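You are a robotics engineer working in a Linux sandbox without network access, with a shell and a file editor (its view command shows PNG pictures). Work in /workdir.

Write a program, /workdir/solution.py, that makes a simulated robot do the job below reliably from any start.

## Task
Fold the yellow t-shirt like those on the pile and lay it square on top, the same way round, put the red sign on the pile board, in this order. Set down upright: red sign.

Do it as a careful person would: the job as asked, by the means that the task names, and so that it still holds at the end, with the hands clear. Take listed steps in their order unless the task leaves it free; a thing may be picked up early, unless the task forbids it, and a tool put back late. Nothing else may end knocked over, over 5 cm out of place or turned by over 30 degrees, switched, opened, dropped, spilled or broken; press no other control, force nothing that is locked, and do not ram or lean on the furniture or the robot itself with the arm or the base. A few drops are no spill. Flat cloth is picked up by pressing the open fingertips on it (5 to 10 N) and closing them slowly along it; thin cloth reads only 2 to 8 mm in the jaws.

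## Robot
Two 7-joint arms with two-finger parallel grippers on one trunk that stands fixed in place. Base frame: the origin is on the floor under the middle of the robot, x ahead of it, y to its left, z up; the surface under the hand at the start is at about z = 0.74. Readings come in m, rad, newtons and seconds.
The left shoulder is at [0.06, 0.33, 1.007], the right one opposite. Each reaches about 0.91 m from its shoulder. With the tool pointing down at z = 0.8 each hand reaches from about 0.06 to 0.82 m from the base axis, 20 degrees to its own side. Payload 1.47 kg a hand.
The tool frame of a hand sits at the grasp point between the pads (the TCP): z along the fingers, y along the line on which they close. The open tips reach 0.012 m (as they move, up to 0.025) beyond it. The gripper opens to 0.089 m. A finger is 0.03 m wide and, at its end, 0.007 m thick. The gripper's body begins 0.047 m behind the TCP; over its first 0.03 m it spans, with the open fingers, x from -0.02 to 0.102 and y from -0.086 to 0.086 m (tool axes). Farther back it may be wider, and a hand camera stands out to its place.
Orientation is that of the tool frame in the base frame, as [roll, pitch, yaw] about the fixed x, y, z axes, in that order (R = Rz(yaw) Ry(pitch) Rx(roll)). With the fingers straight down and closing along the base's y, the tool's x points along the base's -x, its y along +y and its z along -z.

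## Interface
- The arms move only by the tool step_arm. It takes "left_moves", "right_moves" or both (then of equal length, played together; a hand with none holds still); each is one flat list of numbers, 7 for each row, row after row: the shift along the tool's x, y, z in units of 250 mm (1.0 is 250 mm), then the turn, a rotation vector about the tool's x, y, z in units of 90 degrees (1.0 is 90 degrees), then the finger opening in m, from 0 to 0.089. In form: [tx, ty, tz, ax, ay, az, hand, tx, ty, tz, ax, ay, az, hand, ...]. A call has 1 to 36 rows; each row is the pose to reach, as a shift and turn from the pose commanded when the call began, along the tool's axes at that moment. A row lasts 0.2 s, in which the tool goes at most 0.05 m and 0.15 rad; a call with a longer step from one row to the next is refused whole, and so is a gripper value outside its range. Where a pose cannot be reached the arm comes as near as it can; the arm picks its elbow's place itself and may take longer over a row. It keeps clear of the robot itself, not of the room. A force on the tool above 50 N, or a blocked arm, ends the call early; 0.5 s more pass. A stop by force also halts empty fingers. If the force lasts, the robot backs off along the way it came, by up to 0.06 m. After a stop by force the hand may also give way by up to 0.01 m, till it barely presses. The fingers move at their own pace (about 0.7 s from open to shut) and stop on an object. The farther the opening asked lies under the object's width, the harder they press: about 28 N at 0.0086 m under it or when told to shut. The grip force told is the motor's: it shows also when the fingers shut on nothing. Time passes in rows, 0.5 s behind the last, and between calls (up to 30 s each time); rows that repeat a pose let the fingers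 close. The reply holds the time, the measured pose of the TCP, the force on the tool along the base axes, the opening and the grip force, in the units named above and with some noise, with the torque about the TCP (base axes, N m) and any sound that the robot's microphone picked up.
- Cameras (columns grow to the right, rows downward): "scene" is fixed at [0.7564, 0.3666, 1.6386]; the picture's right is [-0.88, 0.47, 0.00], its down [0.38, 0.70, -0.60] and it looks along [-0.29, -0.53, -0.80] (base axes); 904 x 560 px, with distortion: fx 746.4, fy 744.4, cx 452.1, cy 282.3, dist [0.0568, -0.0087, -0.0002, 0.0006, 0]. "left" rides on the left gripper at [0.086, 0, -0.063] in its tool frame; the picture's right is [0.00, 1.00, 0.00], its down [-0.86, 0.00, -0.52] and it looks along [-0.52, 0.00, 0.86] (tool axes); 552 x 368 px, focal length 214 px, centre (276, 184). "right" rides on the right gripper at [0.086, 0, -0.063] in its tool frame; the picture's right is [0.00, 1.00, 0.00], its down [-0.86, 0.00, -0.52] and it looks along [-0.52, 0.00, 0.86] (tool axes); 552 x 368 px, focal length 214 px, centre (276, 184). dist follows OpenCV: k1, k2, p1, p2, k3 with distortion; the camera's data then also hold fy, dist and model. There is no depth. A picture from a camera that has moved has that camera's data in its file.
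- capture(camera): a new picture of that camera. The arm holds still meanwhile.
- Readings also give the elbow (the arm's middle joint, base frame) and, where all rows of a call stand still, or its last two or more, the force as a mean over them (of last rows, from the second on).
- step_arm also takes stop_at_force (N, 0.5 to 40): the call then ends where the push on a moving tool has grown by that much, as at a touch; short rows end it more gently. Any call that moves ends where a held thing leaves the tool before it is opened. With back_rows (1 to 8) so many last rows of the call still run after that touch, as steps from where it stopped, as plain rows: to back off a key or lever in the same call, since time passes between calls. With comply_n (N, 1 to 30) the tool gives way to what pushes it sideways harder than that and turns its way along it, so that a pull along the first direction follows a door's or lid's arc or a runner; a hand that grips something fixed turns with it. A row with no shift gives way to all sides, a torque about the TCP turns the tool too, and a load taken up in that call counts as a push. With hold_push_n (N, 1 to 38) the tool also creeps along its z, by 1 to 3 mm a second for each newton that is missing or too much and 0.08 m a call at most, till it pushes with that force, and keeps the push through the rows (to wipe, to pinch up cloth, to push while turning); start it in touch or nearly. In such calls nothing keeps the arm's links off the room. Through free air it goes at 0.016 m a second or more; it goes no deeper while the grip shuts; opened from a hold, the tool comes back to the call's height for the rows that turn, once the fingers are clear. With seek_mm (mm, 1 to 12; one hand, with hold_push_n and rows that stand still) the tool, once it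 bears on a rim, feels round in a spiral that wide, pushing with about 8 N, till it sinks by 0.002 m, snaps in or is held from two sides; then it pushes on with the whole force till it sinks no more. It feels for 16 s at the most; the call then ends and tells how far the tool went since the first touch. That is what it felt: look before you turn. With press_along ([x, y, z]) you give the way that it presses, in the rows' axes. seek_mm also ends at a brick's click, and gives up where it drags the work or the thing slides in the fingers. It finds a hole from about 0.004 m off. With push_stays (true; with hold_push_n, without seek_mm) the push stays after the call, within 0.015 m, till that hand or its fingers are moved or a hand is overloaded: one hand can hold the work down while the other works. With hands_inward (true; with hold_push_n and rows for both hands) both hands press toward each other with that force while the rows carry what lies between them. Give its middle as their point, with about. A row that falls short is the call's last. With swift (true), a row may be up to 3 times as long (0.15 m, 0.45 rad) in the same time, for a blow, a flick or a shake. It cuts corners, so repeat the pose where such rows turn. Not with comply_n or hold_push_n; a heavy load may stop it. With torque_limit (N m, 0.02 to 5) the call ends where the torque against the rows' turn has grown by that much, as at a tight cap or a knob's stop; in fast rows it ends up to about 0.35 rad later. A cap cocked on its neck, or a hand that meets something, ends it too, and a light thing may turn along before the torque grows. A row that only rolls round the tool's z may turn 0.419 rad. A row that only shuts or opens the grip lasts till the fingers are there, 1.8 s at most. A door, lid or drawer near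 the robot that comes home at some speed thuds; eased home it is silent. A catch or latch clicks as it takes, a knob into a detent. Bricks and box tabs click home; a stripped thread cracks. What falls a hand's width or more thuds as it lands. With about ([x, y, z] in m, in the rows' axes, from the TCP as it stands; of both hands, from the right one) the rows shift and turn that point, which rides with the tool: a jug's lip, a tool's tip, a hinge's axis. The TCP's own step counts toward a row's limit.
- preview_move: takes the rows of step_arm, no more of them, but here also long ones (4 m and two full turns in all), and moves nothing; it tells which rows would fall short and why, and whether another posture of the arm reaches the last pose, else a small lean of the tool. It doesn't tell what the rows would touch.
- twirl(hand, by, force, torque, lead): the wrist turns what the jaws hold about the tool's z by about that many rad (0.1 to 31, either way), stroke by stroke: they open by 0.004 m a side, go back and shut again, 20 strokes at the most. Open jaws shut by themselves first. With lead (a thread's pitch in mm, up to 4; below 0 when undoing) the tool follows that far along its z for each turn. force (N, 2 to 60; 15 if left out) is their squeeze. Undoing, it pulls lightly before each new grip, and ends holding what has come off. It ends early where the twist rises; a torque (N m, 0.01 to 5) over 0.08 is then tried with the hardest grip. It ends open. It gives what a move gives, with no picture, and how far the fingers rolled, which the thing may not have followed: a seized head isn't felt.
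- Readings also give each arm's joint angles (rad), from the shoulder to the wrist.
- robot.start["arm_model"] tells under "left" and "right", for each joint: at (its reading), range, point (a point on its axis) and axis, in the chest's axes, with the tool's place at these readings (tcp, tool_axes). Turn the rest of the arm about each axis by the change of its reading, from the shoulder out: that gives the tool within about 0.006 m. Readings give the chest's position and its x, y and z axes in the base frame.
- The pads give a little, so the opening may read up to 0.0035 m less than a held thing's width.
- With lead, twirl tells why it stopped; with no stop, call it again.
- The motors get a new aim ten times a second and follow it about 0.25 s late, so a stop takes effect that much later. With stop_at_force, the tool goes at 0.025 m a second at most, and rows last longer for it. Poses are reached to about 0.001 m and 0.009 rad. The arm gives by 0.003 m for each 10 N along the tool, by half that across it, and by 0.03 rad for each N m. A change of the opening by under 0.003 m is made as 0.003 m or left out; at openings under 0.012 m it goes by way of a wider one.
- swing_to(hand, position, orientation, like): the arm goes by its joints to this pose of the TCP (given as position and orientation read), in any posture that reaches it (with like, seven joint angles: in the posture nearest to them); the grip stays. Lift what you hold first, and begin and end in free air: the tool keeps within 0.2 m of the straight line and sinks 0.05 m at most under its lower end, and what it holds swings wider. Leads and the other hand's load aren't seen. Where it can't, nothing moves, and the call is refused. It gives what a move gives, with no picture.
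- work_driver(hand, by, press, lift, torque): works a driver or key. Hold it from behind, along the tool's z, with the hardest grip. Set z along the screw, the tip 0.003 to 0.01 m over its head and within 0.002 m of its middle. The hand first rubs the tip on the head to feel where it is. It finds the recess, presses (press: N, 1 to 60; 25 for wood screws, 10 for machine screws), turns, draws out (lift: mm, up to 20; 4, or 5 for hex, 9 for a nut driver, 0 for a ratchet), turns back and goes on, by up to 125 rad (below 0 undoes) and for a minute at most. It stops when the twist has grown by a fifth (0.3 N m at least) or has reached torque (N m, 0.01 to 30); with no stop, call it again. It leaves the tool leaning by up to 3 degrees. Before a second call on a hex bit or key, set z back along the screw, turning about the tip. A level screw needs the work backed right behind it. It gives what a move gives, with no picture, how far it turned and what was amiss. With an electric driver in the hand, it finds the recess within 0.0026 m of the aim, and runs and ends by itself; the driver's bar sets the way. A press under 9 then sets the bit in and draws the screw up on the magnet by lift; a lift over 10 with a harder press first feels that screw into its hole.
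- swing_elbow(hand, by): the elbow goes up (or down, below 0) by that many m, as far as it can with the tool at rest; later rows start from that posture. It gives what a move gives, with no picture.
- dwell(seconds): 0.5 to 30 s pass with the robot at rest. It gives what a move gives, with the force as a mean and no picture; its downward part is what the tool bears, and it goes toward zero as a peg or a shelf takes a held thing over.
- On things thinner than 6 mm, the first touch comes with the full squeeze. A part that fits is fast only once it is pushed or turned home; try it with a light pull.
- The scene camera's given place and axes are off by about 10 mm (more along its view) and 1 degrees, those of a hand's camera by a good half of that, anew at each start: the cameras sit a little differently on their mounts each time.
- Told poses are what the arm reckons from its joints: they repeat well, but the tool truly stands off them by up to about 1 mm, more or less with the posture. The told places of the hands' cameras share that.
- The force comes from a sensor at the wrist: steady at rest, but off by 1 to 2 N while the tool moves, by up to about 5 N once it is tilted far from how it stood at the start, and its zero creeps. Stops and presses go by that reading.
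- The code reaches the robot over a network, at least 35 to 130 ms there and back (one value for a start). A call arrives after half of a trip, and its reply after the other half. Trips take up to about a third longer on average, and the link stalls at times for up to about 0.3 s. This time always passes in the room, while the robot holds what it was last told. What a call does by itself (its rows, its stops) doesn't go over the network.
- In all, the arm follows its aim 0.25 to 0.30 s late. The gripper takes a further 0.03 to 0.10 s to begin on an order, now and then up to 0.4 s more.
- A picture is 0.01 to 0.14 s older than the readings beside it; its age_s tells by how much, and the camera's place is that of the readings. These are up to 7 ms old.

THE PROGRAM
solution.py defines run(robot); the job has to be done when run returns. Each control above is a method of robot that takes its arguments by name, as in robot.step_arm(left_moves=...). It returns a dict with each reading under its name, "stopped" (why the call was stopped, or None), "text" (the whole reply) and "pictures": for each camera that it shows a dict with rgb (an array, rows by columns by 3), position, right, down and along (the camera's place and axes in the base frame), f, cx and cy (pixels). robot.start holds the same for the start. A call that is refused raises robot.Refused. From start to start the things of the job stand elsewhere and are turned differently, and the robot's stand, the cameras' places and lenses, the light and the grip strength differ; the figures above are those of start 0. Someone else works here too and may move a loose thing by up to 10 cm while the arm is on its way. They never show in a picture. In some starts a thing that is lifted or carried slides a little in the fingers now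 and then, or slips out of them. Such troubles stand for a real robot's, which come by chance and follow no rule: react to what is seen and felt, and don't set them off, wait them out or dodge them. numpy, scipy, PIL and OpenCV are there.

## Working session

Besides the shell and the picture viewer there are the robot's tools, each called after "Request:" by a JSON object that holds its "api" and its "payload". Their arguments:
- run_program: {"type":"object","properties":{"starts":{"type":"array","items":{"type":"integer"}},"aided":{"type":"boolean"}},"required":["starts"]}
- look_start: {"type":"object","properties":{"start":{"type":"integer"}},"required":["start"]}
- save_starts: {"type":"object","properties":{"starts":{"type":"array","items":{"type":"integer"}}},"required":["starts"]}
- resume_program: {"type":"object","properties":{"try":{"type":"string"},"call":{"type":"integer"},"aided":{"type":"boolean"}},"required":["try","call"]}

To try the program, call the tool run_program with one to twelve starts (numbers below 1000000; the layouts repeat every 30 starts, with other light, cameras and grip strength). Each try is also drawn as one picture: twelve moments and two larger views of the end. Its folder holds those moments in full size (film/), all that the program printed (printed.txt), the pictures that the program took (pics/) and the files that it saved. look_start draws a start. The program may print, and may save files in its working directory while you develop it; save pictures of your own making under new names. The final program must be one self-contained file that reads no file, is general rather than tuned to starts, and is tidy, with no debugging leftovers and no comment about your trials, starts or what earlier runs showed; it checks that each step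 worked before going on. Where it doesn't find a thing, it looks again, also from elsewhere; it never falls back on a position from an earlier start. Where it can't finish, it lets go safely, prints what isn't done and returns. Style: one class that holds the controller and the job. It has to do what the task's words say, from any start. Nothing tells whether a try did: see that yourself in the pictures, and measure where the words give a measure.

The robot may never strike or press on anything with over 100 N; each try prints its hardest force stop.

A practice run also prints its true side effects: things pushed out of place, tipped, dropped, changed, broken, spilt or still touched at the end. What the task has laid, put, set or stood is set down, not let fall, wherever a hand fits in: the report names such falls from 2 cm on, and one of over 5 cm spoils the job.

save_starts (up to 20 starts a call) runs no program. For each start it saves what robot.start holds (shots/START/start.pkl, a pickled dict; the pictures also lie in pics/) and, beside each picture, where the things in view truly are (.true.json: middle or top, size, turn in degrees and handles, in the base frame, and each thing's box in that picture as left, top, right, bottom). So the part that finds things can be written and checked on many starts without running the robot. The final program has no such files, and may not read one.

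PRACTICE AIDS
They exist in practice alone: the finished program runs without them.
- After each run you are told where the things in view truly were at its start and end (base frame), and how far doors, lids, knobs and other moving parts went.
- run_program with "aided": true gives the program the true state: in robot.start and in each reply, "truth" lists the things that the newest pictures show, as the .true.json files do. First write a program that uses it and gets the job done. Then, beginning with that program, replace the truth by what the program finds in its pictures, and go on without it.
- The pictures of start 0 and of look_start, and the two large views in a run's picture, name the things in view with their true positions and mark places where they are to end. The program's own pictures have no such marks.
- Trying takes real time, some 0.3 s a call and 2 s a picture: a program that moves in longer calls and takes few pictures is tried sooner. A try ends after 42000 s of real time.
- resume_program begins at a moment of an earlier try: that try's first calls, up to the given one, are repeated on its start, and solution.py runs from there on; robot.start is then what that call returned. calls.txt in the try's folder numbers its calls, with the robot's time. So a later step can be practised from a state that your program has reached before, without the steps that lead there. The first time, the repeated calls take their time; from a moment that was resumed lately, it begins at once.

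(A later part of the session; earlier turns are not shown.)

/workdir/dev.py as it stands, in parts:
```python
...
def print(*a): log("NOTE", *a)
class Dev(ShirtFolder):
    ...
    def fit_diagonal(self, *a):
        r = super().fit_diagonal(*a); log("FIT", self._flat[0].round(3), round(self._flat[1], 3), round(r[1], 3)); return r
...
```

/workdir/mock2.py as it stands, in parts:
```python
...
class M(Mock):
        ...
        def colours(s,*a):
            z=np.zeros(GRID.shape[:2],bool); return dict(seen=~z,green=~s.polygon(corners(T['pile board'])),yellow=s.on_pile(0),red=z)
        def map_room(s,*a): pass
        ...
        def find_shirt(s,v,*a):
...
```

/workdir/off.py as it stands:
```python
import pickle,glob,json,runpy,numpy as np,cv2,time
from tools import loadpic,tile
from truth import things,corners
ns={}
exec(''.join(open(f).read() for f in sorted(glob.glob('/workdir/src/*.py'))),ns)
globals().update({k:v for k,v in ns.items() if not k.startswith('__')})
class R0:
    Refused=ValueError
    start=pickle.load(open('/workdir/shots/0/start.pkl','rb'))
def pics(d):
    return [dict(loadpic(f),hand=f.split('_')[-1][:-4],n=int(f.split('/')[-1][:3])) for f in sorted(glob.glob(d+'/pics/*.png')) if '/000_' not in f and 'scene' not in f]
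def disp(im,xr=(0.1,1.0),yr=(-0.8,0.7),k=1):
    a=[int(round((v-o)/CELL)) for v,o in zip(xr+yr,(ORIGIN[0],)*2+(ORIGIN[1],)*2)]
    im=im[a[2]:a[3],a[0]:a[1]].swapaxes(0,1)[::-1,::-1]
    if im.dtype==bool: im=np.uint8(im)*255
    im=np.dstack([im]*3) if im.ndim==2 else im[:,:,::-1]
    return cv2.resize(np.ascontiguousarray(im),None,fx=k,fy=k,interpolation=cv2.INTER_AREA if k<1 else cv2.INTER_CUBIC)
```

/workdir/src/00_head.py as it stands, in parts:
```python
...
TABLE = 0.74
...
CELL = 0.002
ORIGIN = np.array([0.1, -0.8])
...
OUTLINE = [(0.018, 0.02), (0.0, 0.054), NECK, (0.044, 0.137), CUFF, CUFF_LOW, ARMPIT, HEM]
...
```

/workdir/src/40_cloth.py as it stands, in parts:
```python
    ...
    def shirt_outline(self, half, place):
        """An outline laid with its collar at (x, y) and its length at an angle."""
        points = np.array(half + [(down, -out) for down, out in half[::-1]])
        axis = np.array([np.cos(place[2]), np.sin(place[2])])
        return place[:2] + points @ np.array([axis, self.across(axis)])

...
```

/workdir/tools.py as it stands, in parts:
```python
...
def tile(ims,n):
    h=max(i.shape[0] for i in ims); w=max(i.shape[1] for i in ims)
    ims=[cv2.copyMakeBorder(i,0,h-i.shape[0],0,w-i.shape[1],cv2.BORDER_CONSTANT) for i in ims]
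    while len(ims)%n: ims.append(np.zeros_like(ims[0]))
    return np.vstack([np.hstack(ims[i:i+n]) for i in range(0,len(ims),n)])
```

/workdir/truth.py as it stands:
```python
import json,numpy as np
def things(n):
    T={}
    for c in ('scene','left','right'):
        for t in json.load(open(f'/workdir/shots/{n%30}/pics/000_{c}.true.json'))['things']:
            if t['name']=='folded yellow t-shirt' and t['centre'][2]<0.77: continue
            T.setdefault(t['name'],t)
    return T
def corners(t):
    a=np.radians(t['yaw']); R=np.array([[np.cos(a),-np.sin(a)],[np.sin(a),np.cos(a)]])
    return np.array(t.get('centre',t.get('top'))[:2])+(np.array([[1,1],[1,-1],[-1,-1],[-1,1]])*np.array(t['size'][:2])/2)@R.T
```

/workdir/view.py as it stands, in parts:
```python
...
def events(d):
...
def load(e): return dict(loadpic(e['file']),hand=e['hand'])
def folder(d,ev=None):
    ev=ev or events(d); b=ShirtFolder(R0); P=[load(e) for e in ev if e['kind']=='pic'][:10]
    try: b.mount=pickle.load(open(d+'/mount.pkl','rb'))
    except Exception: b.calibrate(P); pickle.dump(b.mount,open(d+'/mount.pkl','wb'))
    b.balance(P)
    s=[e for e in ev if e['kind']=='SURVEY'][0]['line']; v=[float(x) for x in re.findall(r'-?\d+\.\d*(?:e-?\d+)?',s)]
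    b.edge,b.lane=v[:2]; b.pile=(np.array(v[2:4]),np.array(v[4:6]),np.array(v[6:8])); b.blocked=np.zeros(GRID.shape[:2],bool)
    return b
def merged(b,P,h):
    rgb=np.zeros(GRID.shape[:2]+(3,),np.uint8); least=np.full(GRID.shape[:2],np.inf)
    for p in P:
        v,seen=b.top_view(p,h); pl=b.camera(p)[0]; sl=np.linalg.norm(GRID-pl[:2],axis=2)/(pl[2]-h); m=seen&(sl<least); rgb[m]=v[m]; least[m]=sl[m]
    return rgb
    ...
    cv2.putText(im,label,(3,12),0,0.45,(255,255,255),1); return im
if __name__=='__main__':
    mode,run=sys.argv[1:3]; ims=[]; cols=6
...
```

View /workdir/v/a.png

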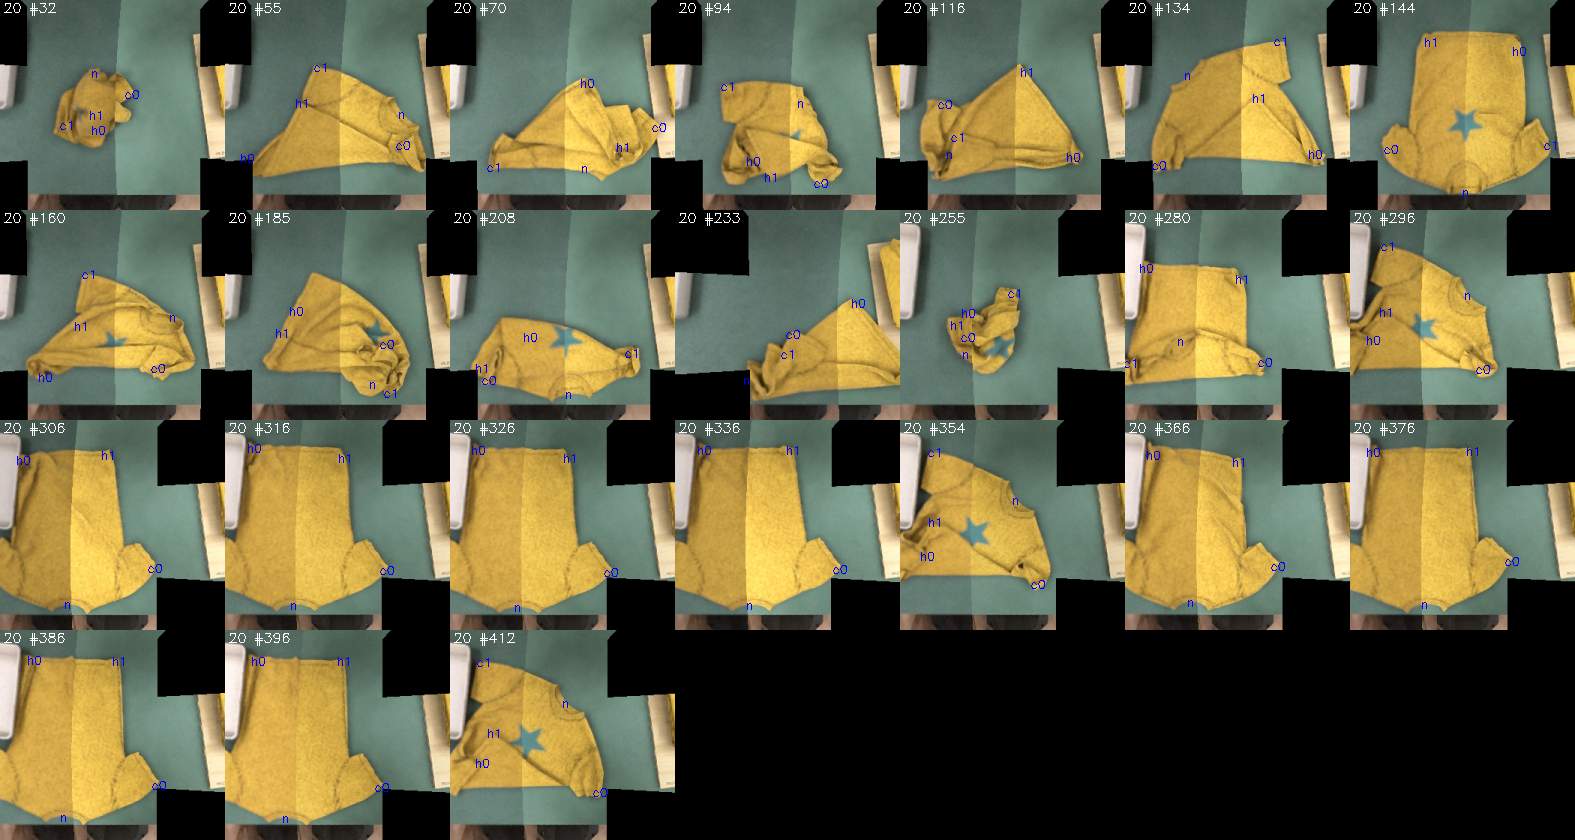

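```bash
cd /workdir && for n in 20 21 22 23 25 26 27 28 16 9 18 15; do echo -n "$n: "; grep -E "^(LOOK|SURVEY)" runs/013_start$n/log.txt | awk '{if($1=="SURVEY") printf "%.3f %.3f | ",$2,$3; else printf "%s ",$NF}'; echo; done; cat > a.py <<'E'
from view import *
ims=[]
d=f'runs/013_start20'; ev=events(d); b=folder(d,ev)
P=[load(e) for e in ev if e['kind']=='pic'][:10]
b.map_room(b.colours(P,TABLE)); k=0
def show(P,label):
    rgb=merged(b,P,TABLE+0.004); rgb[b.blocked]=rgb[b.blocked]*0.5+np.array([120,0,0])
    im=disp(rgb,(b.edge-.04,b.edge+.56),(-.55,.6),0.68); cv2.putText(im,f"{label} lane {b.lane:.3f}",(3,12),0,0.45,(255,255,255),1); ims.append(im)
show(P,'survey')
for i,e in enumerate(ev):
    if e['kind']=='LOOK':
        Q=[x for x in ev[:i] if x['kind']=='pic'][-2:]
        view=b.colours([load(q) for q in Q],TABLE+0.004); b.map_room(view)
        if 140<Q[0]['n']<320: show([load(q) for q in Q],Q[0]['n'])
cv2.imwrite('v/a.png',tile(ims,4))
E
python a.py
```

```text
20: 0.338 0.032 | 0.032 0.032 0.032 0.032 0.03 0.032 0.032 0.032 0.032 -0.094 0.148 0.15 0.15 0.15 0.15 0.15 0.15 0.15 0.148 0.148 0.148 0.148 0.148 0.148 
21: 0.288 0.040 | 0.042 0.042 0.042 0.042 0.042 0.042 0.042 0.042 0.042 0.042 0.042 0.042 0.042 0.042 0.042 
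22: 0.286 0.082 | 0.082 0.08 0.08 0.08 0.08 0.08 0.08 0.08 0.08 0.08 0.08 0.08 0.08 0.08 0.082 0.08 0.08 0.08 0.08 0.08 0.08 0.08 0.082 0.08 
23: 0.290 0.070 | 0.07 0.07 0.07 0.07 0.07 0.07 0.07 0.068 0.07 0.07 0.07 0.07 0.07 0.07 0.07 
25: 0.286 0.022 | 0.024 0.026 0.024 0.024 0.024 0.024 0.024 0.024 0.024 0.024 0.026 0.024 0.026 0.024 0.024 0.026 0.024 0.026 0.024 0.024 0.024 0.024 0.026 0.024 
26: 0.290 0.048 | 0.052 0.052 0.052 0.052 0.052 0.052 0.052 0.052 0.052 0.052 0.058 0.058 0.058 
27: 0.288 0.074 | 0.074 0.074 0.074 0.074 0.074 0.074 0.074 0.074 0.074 0.074 0.074 0.074 0.074 0.074 0.074 0.074 0.074 0.074 0.074 0.076 
28: 0.288 0.058 | 0.058 0.058 0.058 0.058 0.058 0.058 0.058 0.058 0.058 0.058 0.058 0.058 0.058 0.058 0.058 
16: 0.286 0.058 | 0.058 0.058 0.058 0.058 0.058 0.058 0.058 0.058 0.058 0.058 0.058 0.058 0.058 0.058 0.06 
9: 0.288 0.012 | 0.016 0.016 0.016 0.016 0.016 0.016 0.016 0.016 0.016 0.016 0.016 0.016 
18: 0.288 0.012 | 0.014 0.014 0.014 0.014 0.014 0.014 0.014 0.014 0.014 0.014 0.014 0.014 0.014 0.014 0.014 0.016 0.014 0.014 0.014 0.014 0.014 
15: 0.286 0.086 | 0.082 0.086 0.082 0.086 0.086 0.086 0.086 0.086 0.08 0.086 0.082 0.086 
```

View /workdir/v/a.png

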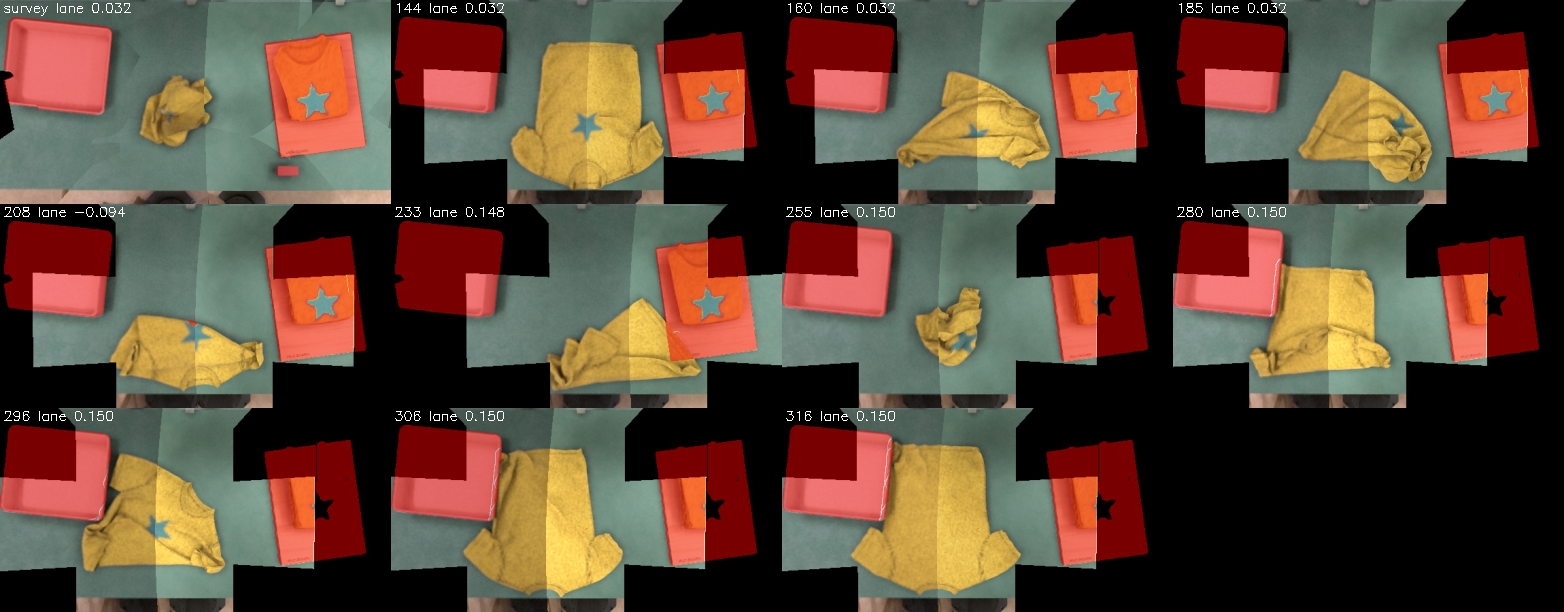

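```bash
cd /workdir && ls runs/013_start27; head -c 900 runs/013_start27/calls.txt; echo; sed -n '/^#33 /,/^#52 /p' runs/013_start27/log.txt | cut -c1-250; cat mock2.py
```

```text
calls.txt
film
film.png
log.txt
mount.pkl
pics
printed.txt
solution.py
1 2.1 s swing_to
2 4.2 s swing_to
3 6.9 s step_arm
4 7.0 s capture
5 7.0 s capture
6 10.1 s step_arm
7 10.2 s capture
8 10.2 s capture
9 14.5 s step_arm
10 14.6 s capture
11 14.7 s capture
12 17.5 s step_arm
13 17.6 s capture
14 17.6 s capture
15 22.5 s step_arm
16 22.6 s capture
17 22.7 s capture
18 27.0 s step_arm
19 27.1 s capture
20 29.1 s step_arm
21 30.7 s step_arm
22 30.8 s capture
23 32.7 s step_arm
24 32.7 s capture
25 35.6 s step_arm
26 37.3 s step_arm
27 40.7 s step_arm
28 42.8 s step_arm
29 45.2 s step_arm
30 45.3 s capture
31 48.6 s step_arm
32 48.7 s capture
33 48.7 s capture
34 53.7 s step_arm
35 56.7 s step_arm
36 60.1 s step_arm
37 67.2 s step_arm
38 69.8 s step_arm
39 69.9 s capture
40 74.0 s step_arm
41 77.0 s step_arm
42 80.2 s step_arm
43 82.3 s step_arm
44 89.3 s step_arm
45 92.0 s step_arm
46 92.0 s capture
47 95.1 s step_arm
48 100.2 s step_arm
49 102.3 s step_arm
#33 pic right ([[0.46, 0.076, 0.742], [0.501, 0.081, 0.741], [0.556, -0.016, 0.741], [0.473, 0.158, 0.741]], [0.612, 0.075, 0.741], 0.21, 0.861)
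LOOK area 0.0276 star False lane 0.074
FIT [0.185 0.084 0.   ] 3.806 1.0
#34 t=53.7 real=5 n=17 | l [0.458, 0.167, 0.83] w=0.0454 g=0.2 f=[0.1, 0.1, -0.1] q=[-0.3, 0.1, 0.6, 2.4, -0.1, 0.7, 0.6] | r [0.448, -0.304, 1.055] w=0.0889 g=0.0 f=[0.1, -0.2, -0.2] q=[-0.6, -0.4, 0.6, 2.1, 0.2, 1.4, -1.7]
#35 t=56.7 real=49 n=2 | l [0.46, 0.168, 0.771] w=0.0454 g=0.0 f=[-0.2, 0.1, 1.2] q=[-0.3, 0.3, 0.6, 2.4, -0.3, 0.5, 0.8]
#36 t=60.1 real=114 n=8 | l [0.461, 0.166, 0.77] w=0.004 g=16.9 f=[0.5, -1.8, 7.2] q=[-0.3, 0.3, 0.6, 2.4, -0.4, 0.5, 0.8]
PINCH {'left': [0.459, 0.168, -0.123, 0.992]} True
#37 t=67.2 real=112 n=32 | l [0.302, 0.193, 0.851] w=0.0032 g=15.3 f=[0.0, -0.2, 0.2] q=[0.2, -0.6, 0.1, 2.9, 0.6, 0.7, -1.4] | r [0.448, -0.306, 1.054] w=0.0889 g=0.1 f=[-0.3, 0.3, -0.3] q=[-0.6, -0.4, 0.6, 2.1, 0.2, 1.4, -1.7]
#38 t=69.8 real=41 n=6 | r [0.537, -0.086, 1.024] w=0.0889 g=0.0 f=[-0.1, 0.0, -0.5] q=[-0.4, 0.1, 0.8, 1.8, 0.3, 1.1, -1.3]
#39 pic right ([[0.515, 0.137, 0.766], [0.507, 0.119, 0.742], [0.553, 0.129, 0.742], [0.311, 0.174, 0.824]], [0.469, 0.128, 0.799], 0.24, 0.844)
#40 t=74.0 real=66 n=13 | r [0.536, 0.131, 0.831] w=0.0446 g=0.1 f=[0.1, 0.0, -0.3] q=[0.5, 0.9, 0.4, 1.2, -0.4, 1.1, 0.4]
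#41 t=77.0 real=53 n=2 | r [0.536, 0.13, 0.769] w=0.0446 g=0.3 f=[-0.2, 0.0, 0.3] q=[0.5, 0.9, 0.4, 1.3, -0.4, 1.0, 0.5]
#42 t=80.2 real=63 n=8 | r [0.537, 0.132, 0.768] w=0.0058 g=13.3 f=[0.1, 1.9, 6.6] q=[0.5, 0.9, 0.4, 1.3, -0.4, 1.0, 0.5]
PINCH {'right': [0.536, 0.13, -0.489, 0.872]} True
#43 t=82.3 real=39 n=5 | l [0.302, 0.194, 0.972] w=0.0302 g=0.0 f=[-0.1, -0.6, 0.5] q=[0.1, -0.8, 0.1, 2.7, 0.5, 1.2, -1.2]
#44 t=89.3 real=113 n=32 | l [0.448, 0.454, 1.055] w=0.0889 g=0.0 f=[-0.1, 0.0, -0.1] q=[-0.0, -0.2, -0.2, 2.0, -0.1, 1.3, -1.8] | r [0.302, -0.044, 0.978] w=0.0043 g=22.0 f=[-0.2, 0.0, -1.0] q=[0.5, -0.5, 0.2, 2.6, 0.4, 0.9, -0.8]
#45 t=92.0 real=44 n=6 | l [0.537, 0.233, 1.025] w=0.0889 g=0.0 f=[-0.4, -0.3, -0.1] q=[0.1, -0.0, -0.1, 1.9, 0.4, 1.2, -1.7]
#46 pic left ([[0.297, -0.046, 0.952], [0.386, 0.047, 0.742], [0.309, -0.022, 0.959], [0.298, -0.04, 0.741]], [0.381, -0.115, 0.763], 0.16, 0.973)
TROUBLE the hands would meet
#47 t=95.1 real=49 n=8 | l [0.449, 0.452, 1.055] w=0.0889 g=0.0 f=[-0.2, 0.1, 0.0] q=[-0.0, -0.3, -0.2, 2.0, -0.1, 1.3, -1.8]
#48 t=100.2 real=81 n=22 | r [0.448, 0.074, 0.816] w=0.0043 g=21.5 f=[-0.1, 0.1, 0.1] q=[0.5, 0.5, 0.4, 1.8, -0.2, 0.8, -0.6]
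#49 t=102.3 real=29 n=5 | r [0.449, 0.073, 0.935] w=0.0302 g=0.1 f=[0.2, -0.4, -0.4] q=[0.4, 0.4, 0.4, 1.7, -0.2, 1.1, -0.7]
#50 t=105.5 real=13 n=9 | r [0.449, -0.305, 1.055] w=0.0889 g=0.1 f=[0.1, -0.2, -0.4] q=[0.0, -0.3, 0.0, 2.1, 0.0, 1.3, -1.5]
#51 t=108.0 real=2 n=5 | l [0.508, 0.253, 1.063] w=0.0889 g=0.0 f=[-0.2, -0.2, 0.0] q=[0.1, -0.1, -0.1, 1.9, 0.3, 1.3, -1.6] | r [0.508, -0.106, 1.062] w=0.0889 g=0.0 f=[0.3, 0.0, -0.4] q=[0.2, -0.0, 0.1, 1.9, 0.4, 1.2, -1.4]
#52 pic left ([[0.442, 0.066, 0.803], [0.535, 0.124, 0.742], [0.454, 0.098, 0.786], [0.452, 0.03, 0.741]], [0.587, -0.046, 0.754], 0.22, 0.826)
"""Dry run with synthetic masks: reach, clearance, row limits."""
import sys,os,inspect,numpy as np,runpy
os.chdir('/tmp'); sys.path.insert(0,'/workdir')
from mock import Mock
from truth import things,corners
from scipy.spatial.transform import Rotation as Rot
G=runpy.run_path('/workdir/solution.py'); globals().update({k:v for k,v in G.items() if not k.startswith("__") and k!="print"})
class M(Mock):
    def step_arm(s,**kw):
        if kw.get('stop_at_force')==2.5:
            for h in HANDS: kw[h+'_moves']=kw[h+'_moves'][:21]
        r=super().step_arm(**kw)
        for h in HANDS:
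            if s.r[h+'_width']==0: s.r[h+'_width']=0.026 if any(f.function=='take_sign' for f in inspect.stack(0)) else 0.003
        return s.reply()
def make(n):
    T=things(n); c=np.array(T['yellow t-shirt']['centre'][:2])
    class D(Dev):
        worst=(9,''); far=(0,''); k=0
        def survey(s):
            for h in HANDS: s.swing_home(h)
            s.edge=min((0.275,0.325,0.375),key=lambda v:abs(v-(c[0]-0.24))); s.lane=c[1]-0.03; s.blocked=np.zeros(GRID.shape[:2],bool); s.room=np.ones(GRID.shape[:2])
            p=T['folded yellow t-shirt']; a=np.radians(p['yaw']+90); s.pile=(np.array(p['centre'][:2]),np.array([np.cos(a),np.sin(a)]),np.array([.217,.181])); s.sign=np.array(T['red sign']['centre'][:2]); s.chest=s.pile[0]
        def snap(s,h): return None
        def measure_pile(s): s.over_pile()
        def colours(s,*a):
            z=np.zeros(GRID.shape[:2],bool); return dict(seen=~z,green=~s.polygon(corners(T['pile board'])),yellow=s.on_pile(0),red=z)
        def map_room(s,*a): pass
        def look(s,*a): return super().look(*a)[0],getattr(s,'j',0)==2 and n%2==0
        def see_sign(s): return s.sign,np.array([0,1.]),(.06,.026)
        def pile_top(s,h): s.over_pile(); return s.on_pile(0),s.chest
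        def move_sign(s,spot,axis):
            super().move_sign(spot,axis); s.sign=spot; return True
        def find_shirt(s,v,*a):
            f=[x.function for x in inspect.stack(0)]; e,l=s.edge,s.lane; flat=np.array([e,l,0.05*(n%3-1)])
            if 'take_lowest' in f: return s.polygon(np.array([[e+.05,l-.05],[e+.05,l+.05],[e+.36,l-0.02]]))
            if not {'fold_side','fold_half','take_by_crease'}&set(f):
                s.j=getattr(s,'j',0)+1
                if s.j==1: return np.linalg.norm(GRID-c,axis=2)<0.11
                if s.j==2: return s.polygon(s.shirt_outline([(0.05,.24),(.13,.162),(.36,.162)],flat))
                if s.j==3:
                    side=1 if n%2 else -1; cuff,hem=np.array(CUFF)*[1,side],np.array(HEM)*[1,-side]; a=-side*np.pi/2-np.arctan2(*(cuff-hem)[::-1]); m=Rot.from_euler('z',a).apply([*(cuff+hem)/2,0])[:2]
                    return s.polygon(s.shirt_outline(OUTLINE,np.array([s.laid_at-m[0],l-m[1],a])))&(GRID[...,0]>s.laid_at)
                if s.j==4: return s.polygon(s.shirt_outline(OUTLINE[:-2]+[(.183,.14),(.435,.14)],flat))
                return s.polygon(s.shirt_outline(OUTLINE,flat))
            if 'fold_side' in f:
                s.k+=1
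                if s.k%3: return s.polygon(s.shirt_outline(OUTLINE if n%2 else TRUNK,flat))
            if 'fold_side' in f or 'fold_half' in f: return s.polygon(s.shirt_outline([(0,.092),(.435,.06)],flat))
            if 'take_by_crease' in f: return s.polygon(s.shirt_outline([(0,.092),(.229,.092)],flat))
            return s.polygon(s.shirt_outline(TRUNK,flat))
        def plan(s,steps):
            rows=super().plan(steps); who='/'.join(x.function for x in inspect.stack(0)[2:5])
            for r in rows:
                s.worst=min(s.worst,(round(s.clearance(r),3),who))
                for h in HANDS:
                    tcp,turn=s.tool(h,r[h]); al=turn.apply([0,0,1]); arm=tcp-SHOULDER[h]
                    s.far=max(s.far,(round(np.linalg.norm(arm-0.247*al-0.076*s.unit(arm-(arm@al)*al)),3),who))
            return rows
    return D
for n in map(int,sys.argv[1:]):
    m=M(n); b=make(n)(Spy(m))
    try: job(b,n); e=''
    except RuntimeError as x: e=str(x)+' '+'/'.join(f.name for f in __import__('traceback').extract_tb(x.__traceback__)[2:])
    print(n,round(m.t),*b.worst,*b.far,e)
print({l for l in open('/tmp/log.txt') if 'TROUBLE' in l or 'NOTE St' in l or 'NOTE Not' in l})
```

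```bash
cd /workdir && python view.py looks 013 c=8 k=0.65 21:0-140 16:0-150 18:0-220 28:0-140
```

```text
(no output)
```

View /workdir/v/a.png

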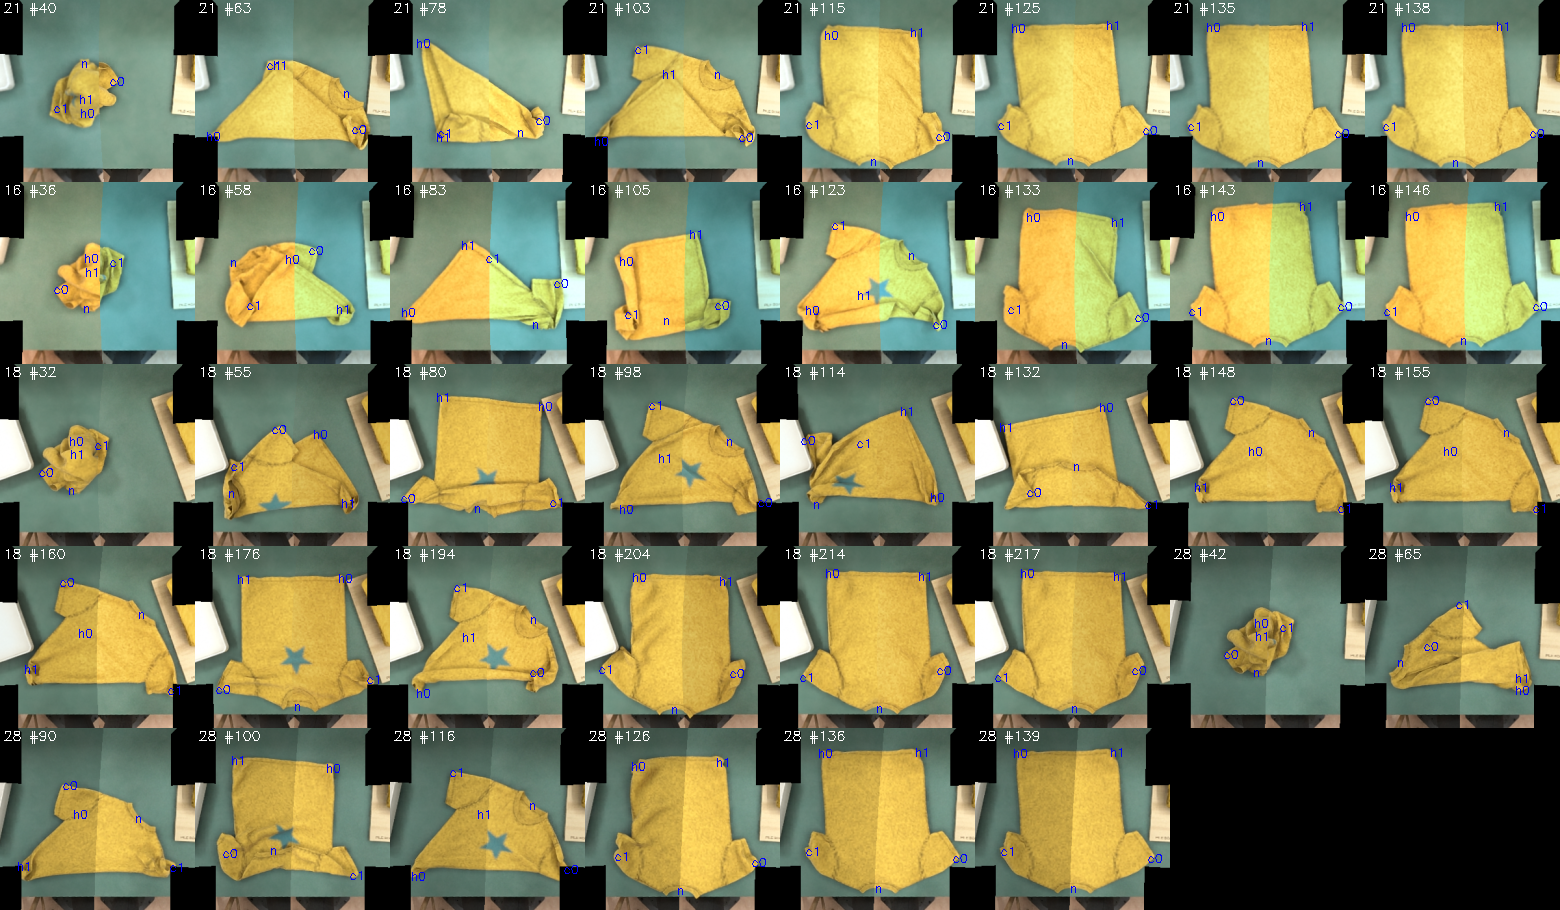

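```bash
cd /workdir && cat > a.py <<'E'
from view import *
from multiprocessing import Pool
def one(d):
    try: ev=events(d); b=folder(d,ev)
    except Exception: return []
    ims=[]
    for i,e in enumerate(ev):
        if e['kind']=='FIT':
            fl=float(e['line'].split()[-1])
            if not 0.07<fl<0.32: continue
            Q=[x for x in ev[:i] if x['kind']=='pic'][-2:]; t=Q[-1]['truth']
            if not t: continue
            c=np.array(t[0])[:,:2]; n=np.array(t[1])
            ok=False
            for h,cu,far in ((0,2,3),(1,3,2),(0,3,2),(1,2,3)):
                if c[h][0]<b.edge+.16 and c[cu][0]<b.edge+.16 and abs(c[h][1]-c[cu][1])>.38 and c[far][0]>b.edge+.26 and n[0]>b.edge+.15: ok=True
            if not ok: continue
            P=[load(q) for q in Q]; view=b.colours(P,TABLE+0.004); shirt=b.find_shirt(view)
            place,f2=b.fit_diagonal(shirt,b.edge+0.07)
            rgb=merged(b,P,TABLE+0.004)
            cv2.polylines(rgb,[np.int32((b.shirt_outline(OUTLINE,place)-ORIGIN)/CELL)],True,(255,0,0),1)
            im=disp(rgb,(b.edge-.02,b.edge+.48),(b.lane-.31,b.lane+.31),1.0); cv2.putText(im,f"{d[5:]} #{Q[0]['n']} {fl} {f2:.3f}",(3,12),0,0.45,(255,255,255),1); ims.append(im)
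    return ims
if __name__=='__main__':
    with Pool(4) as p: ims=sum(p.map(one,sorted(glob.glob('runs/01[123]_start*'))),[])
    print(len(ims)); cv2.imwrite('v/a.png',tile(ims[:25],5))
E
python a.py; nproc
```

```text
11
2
```

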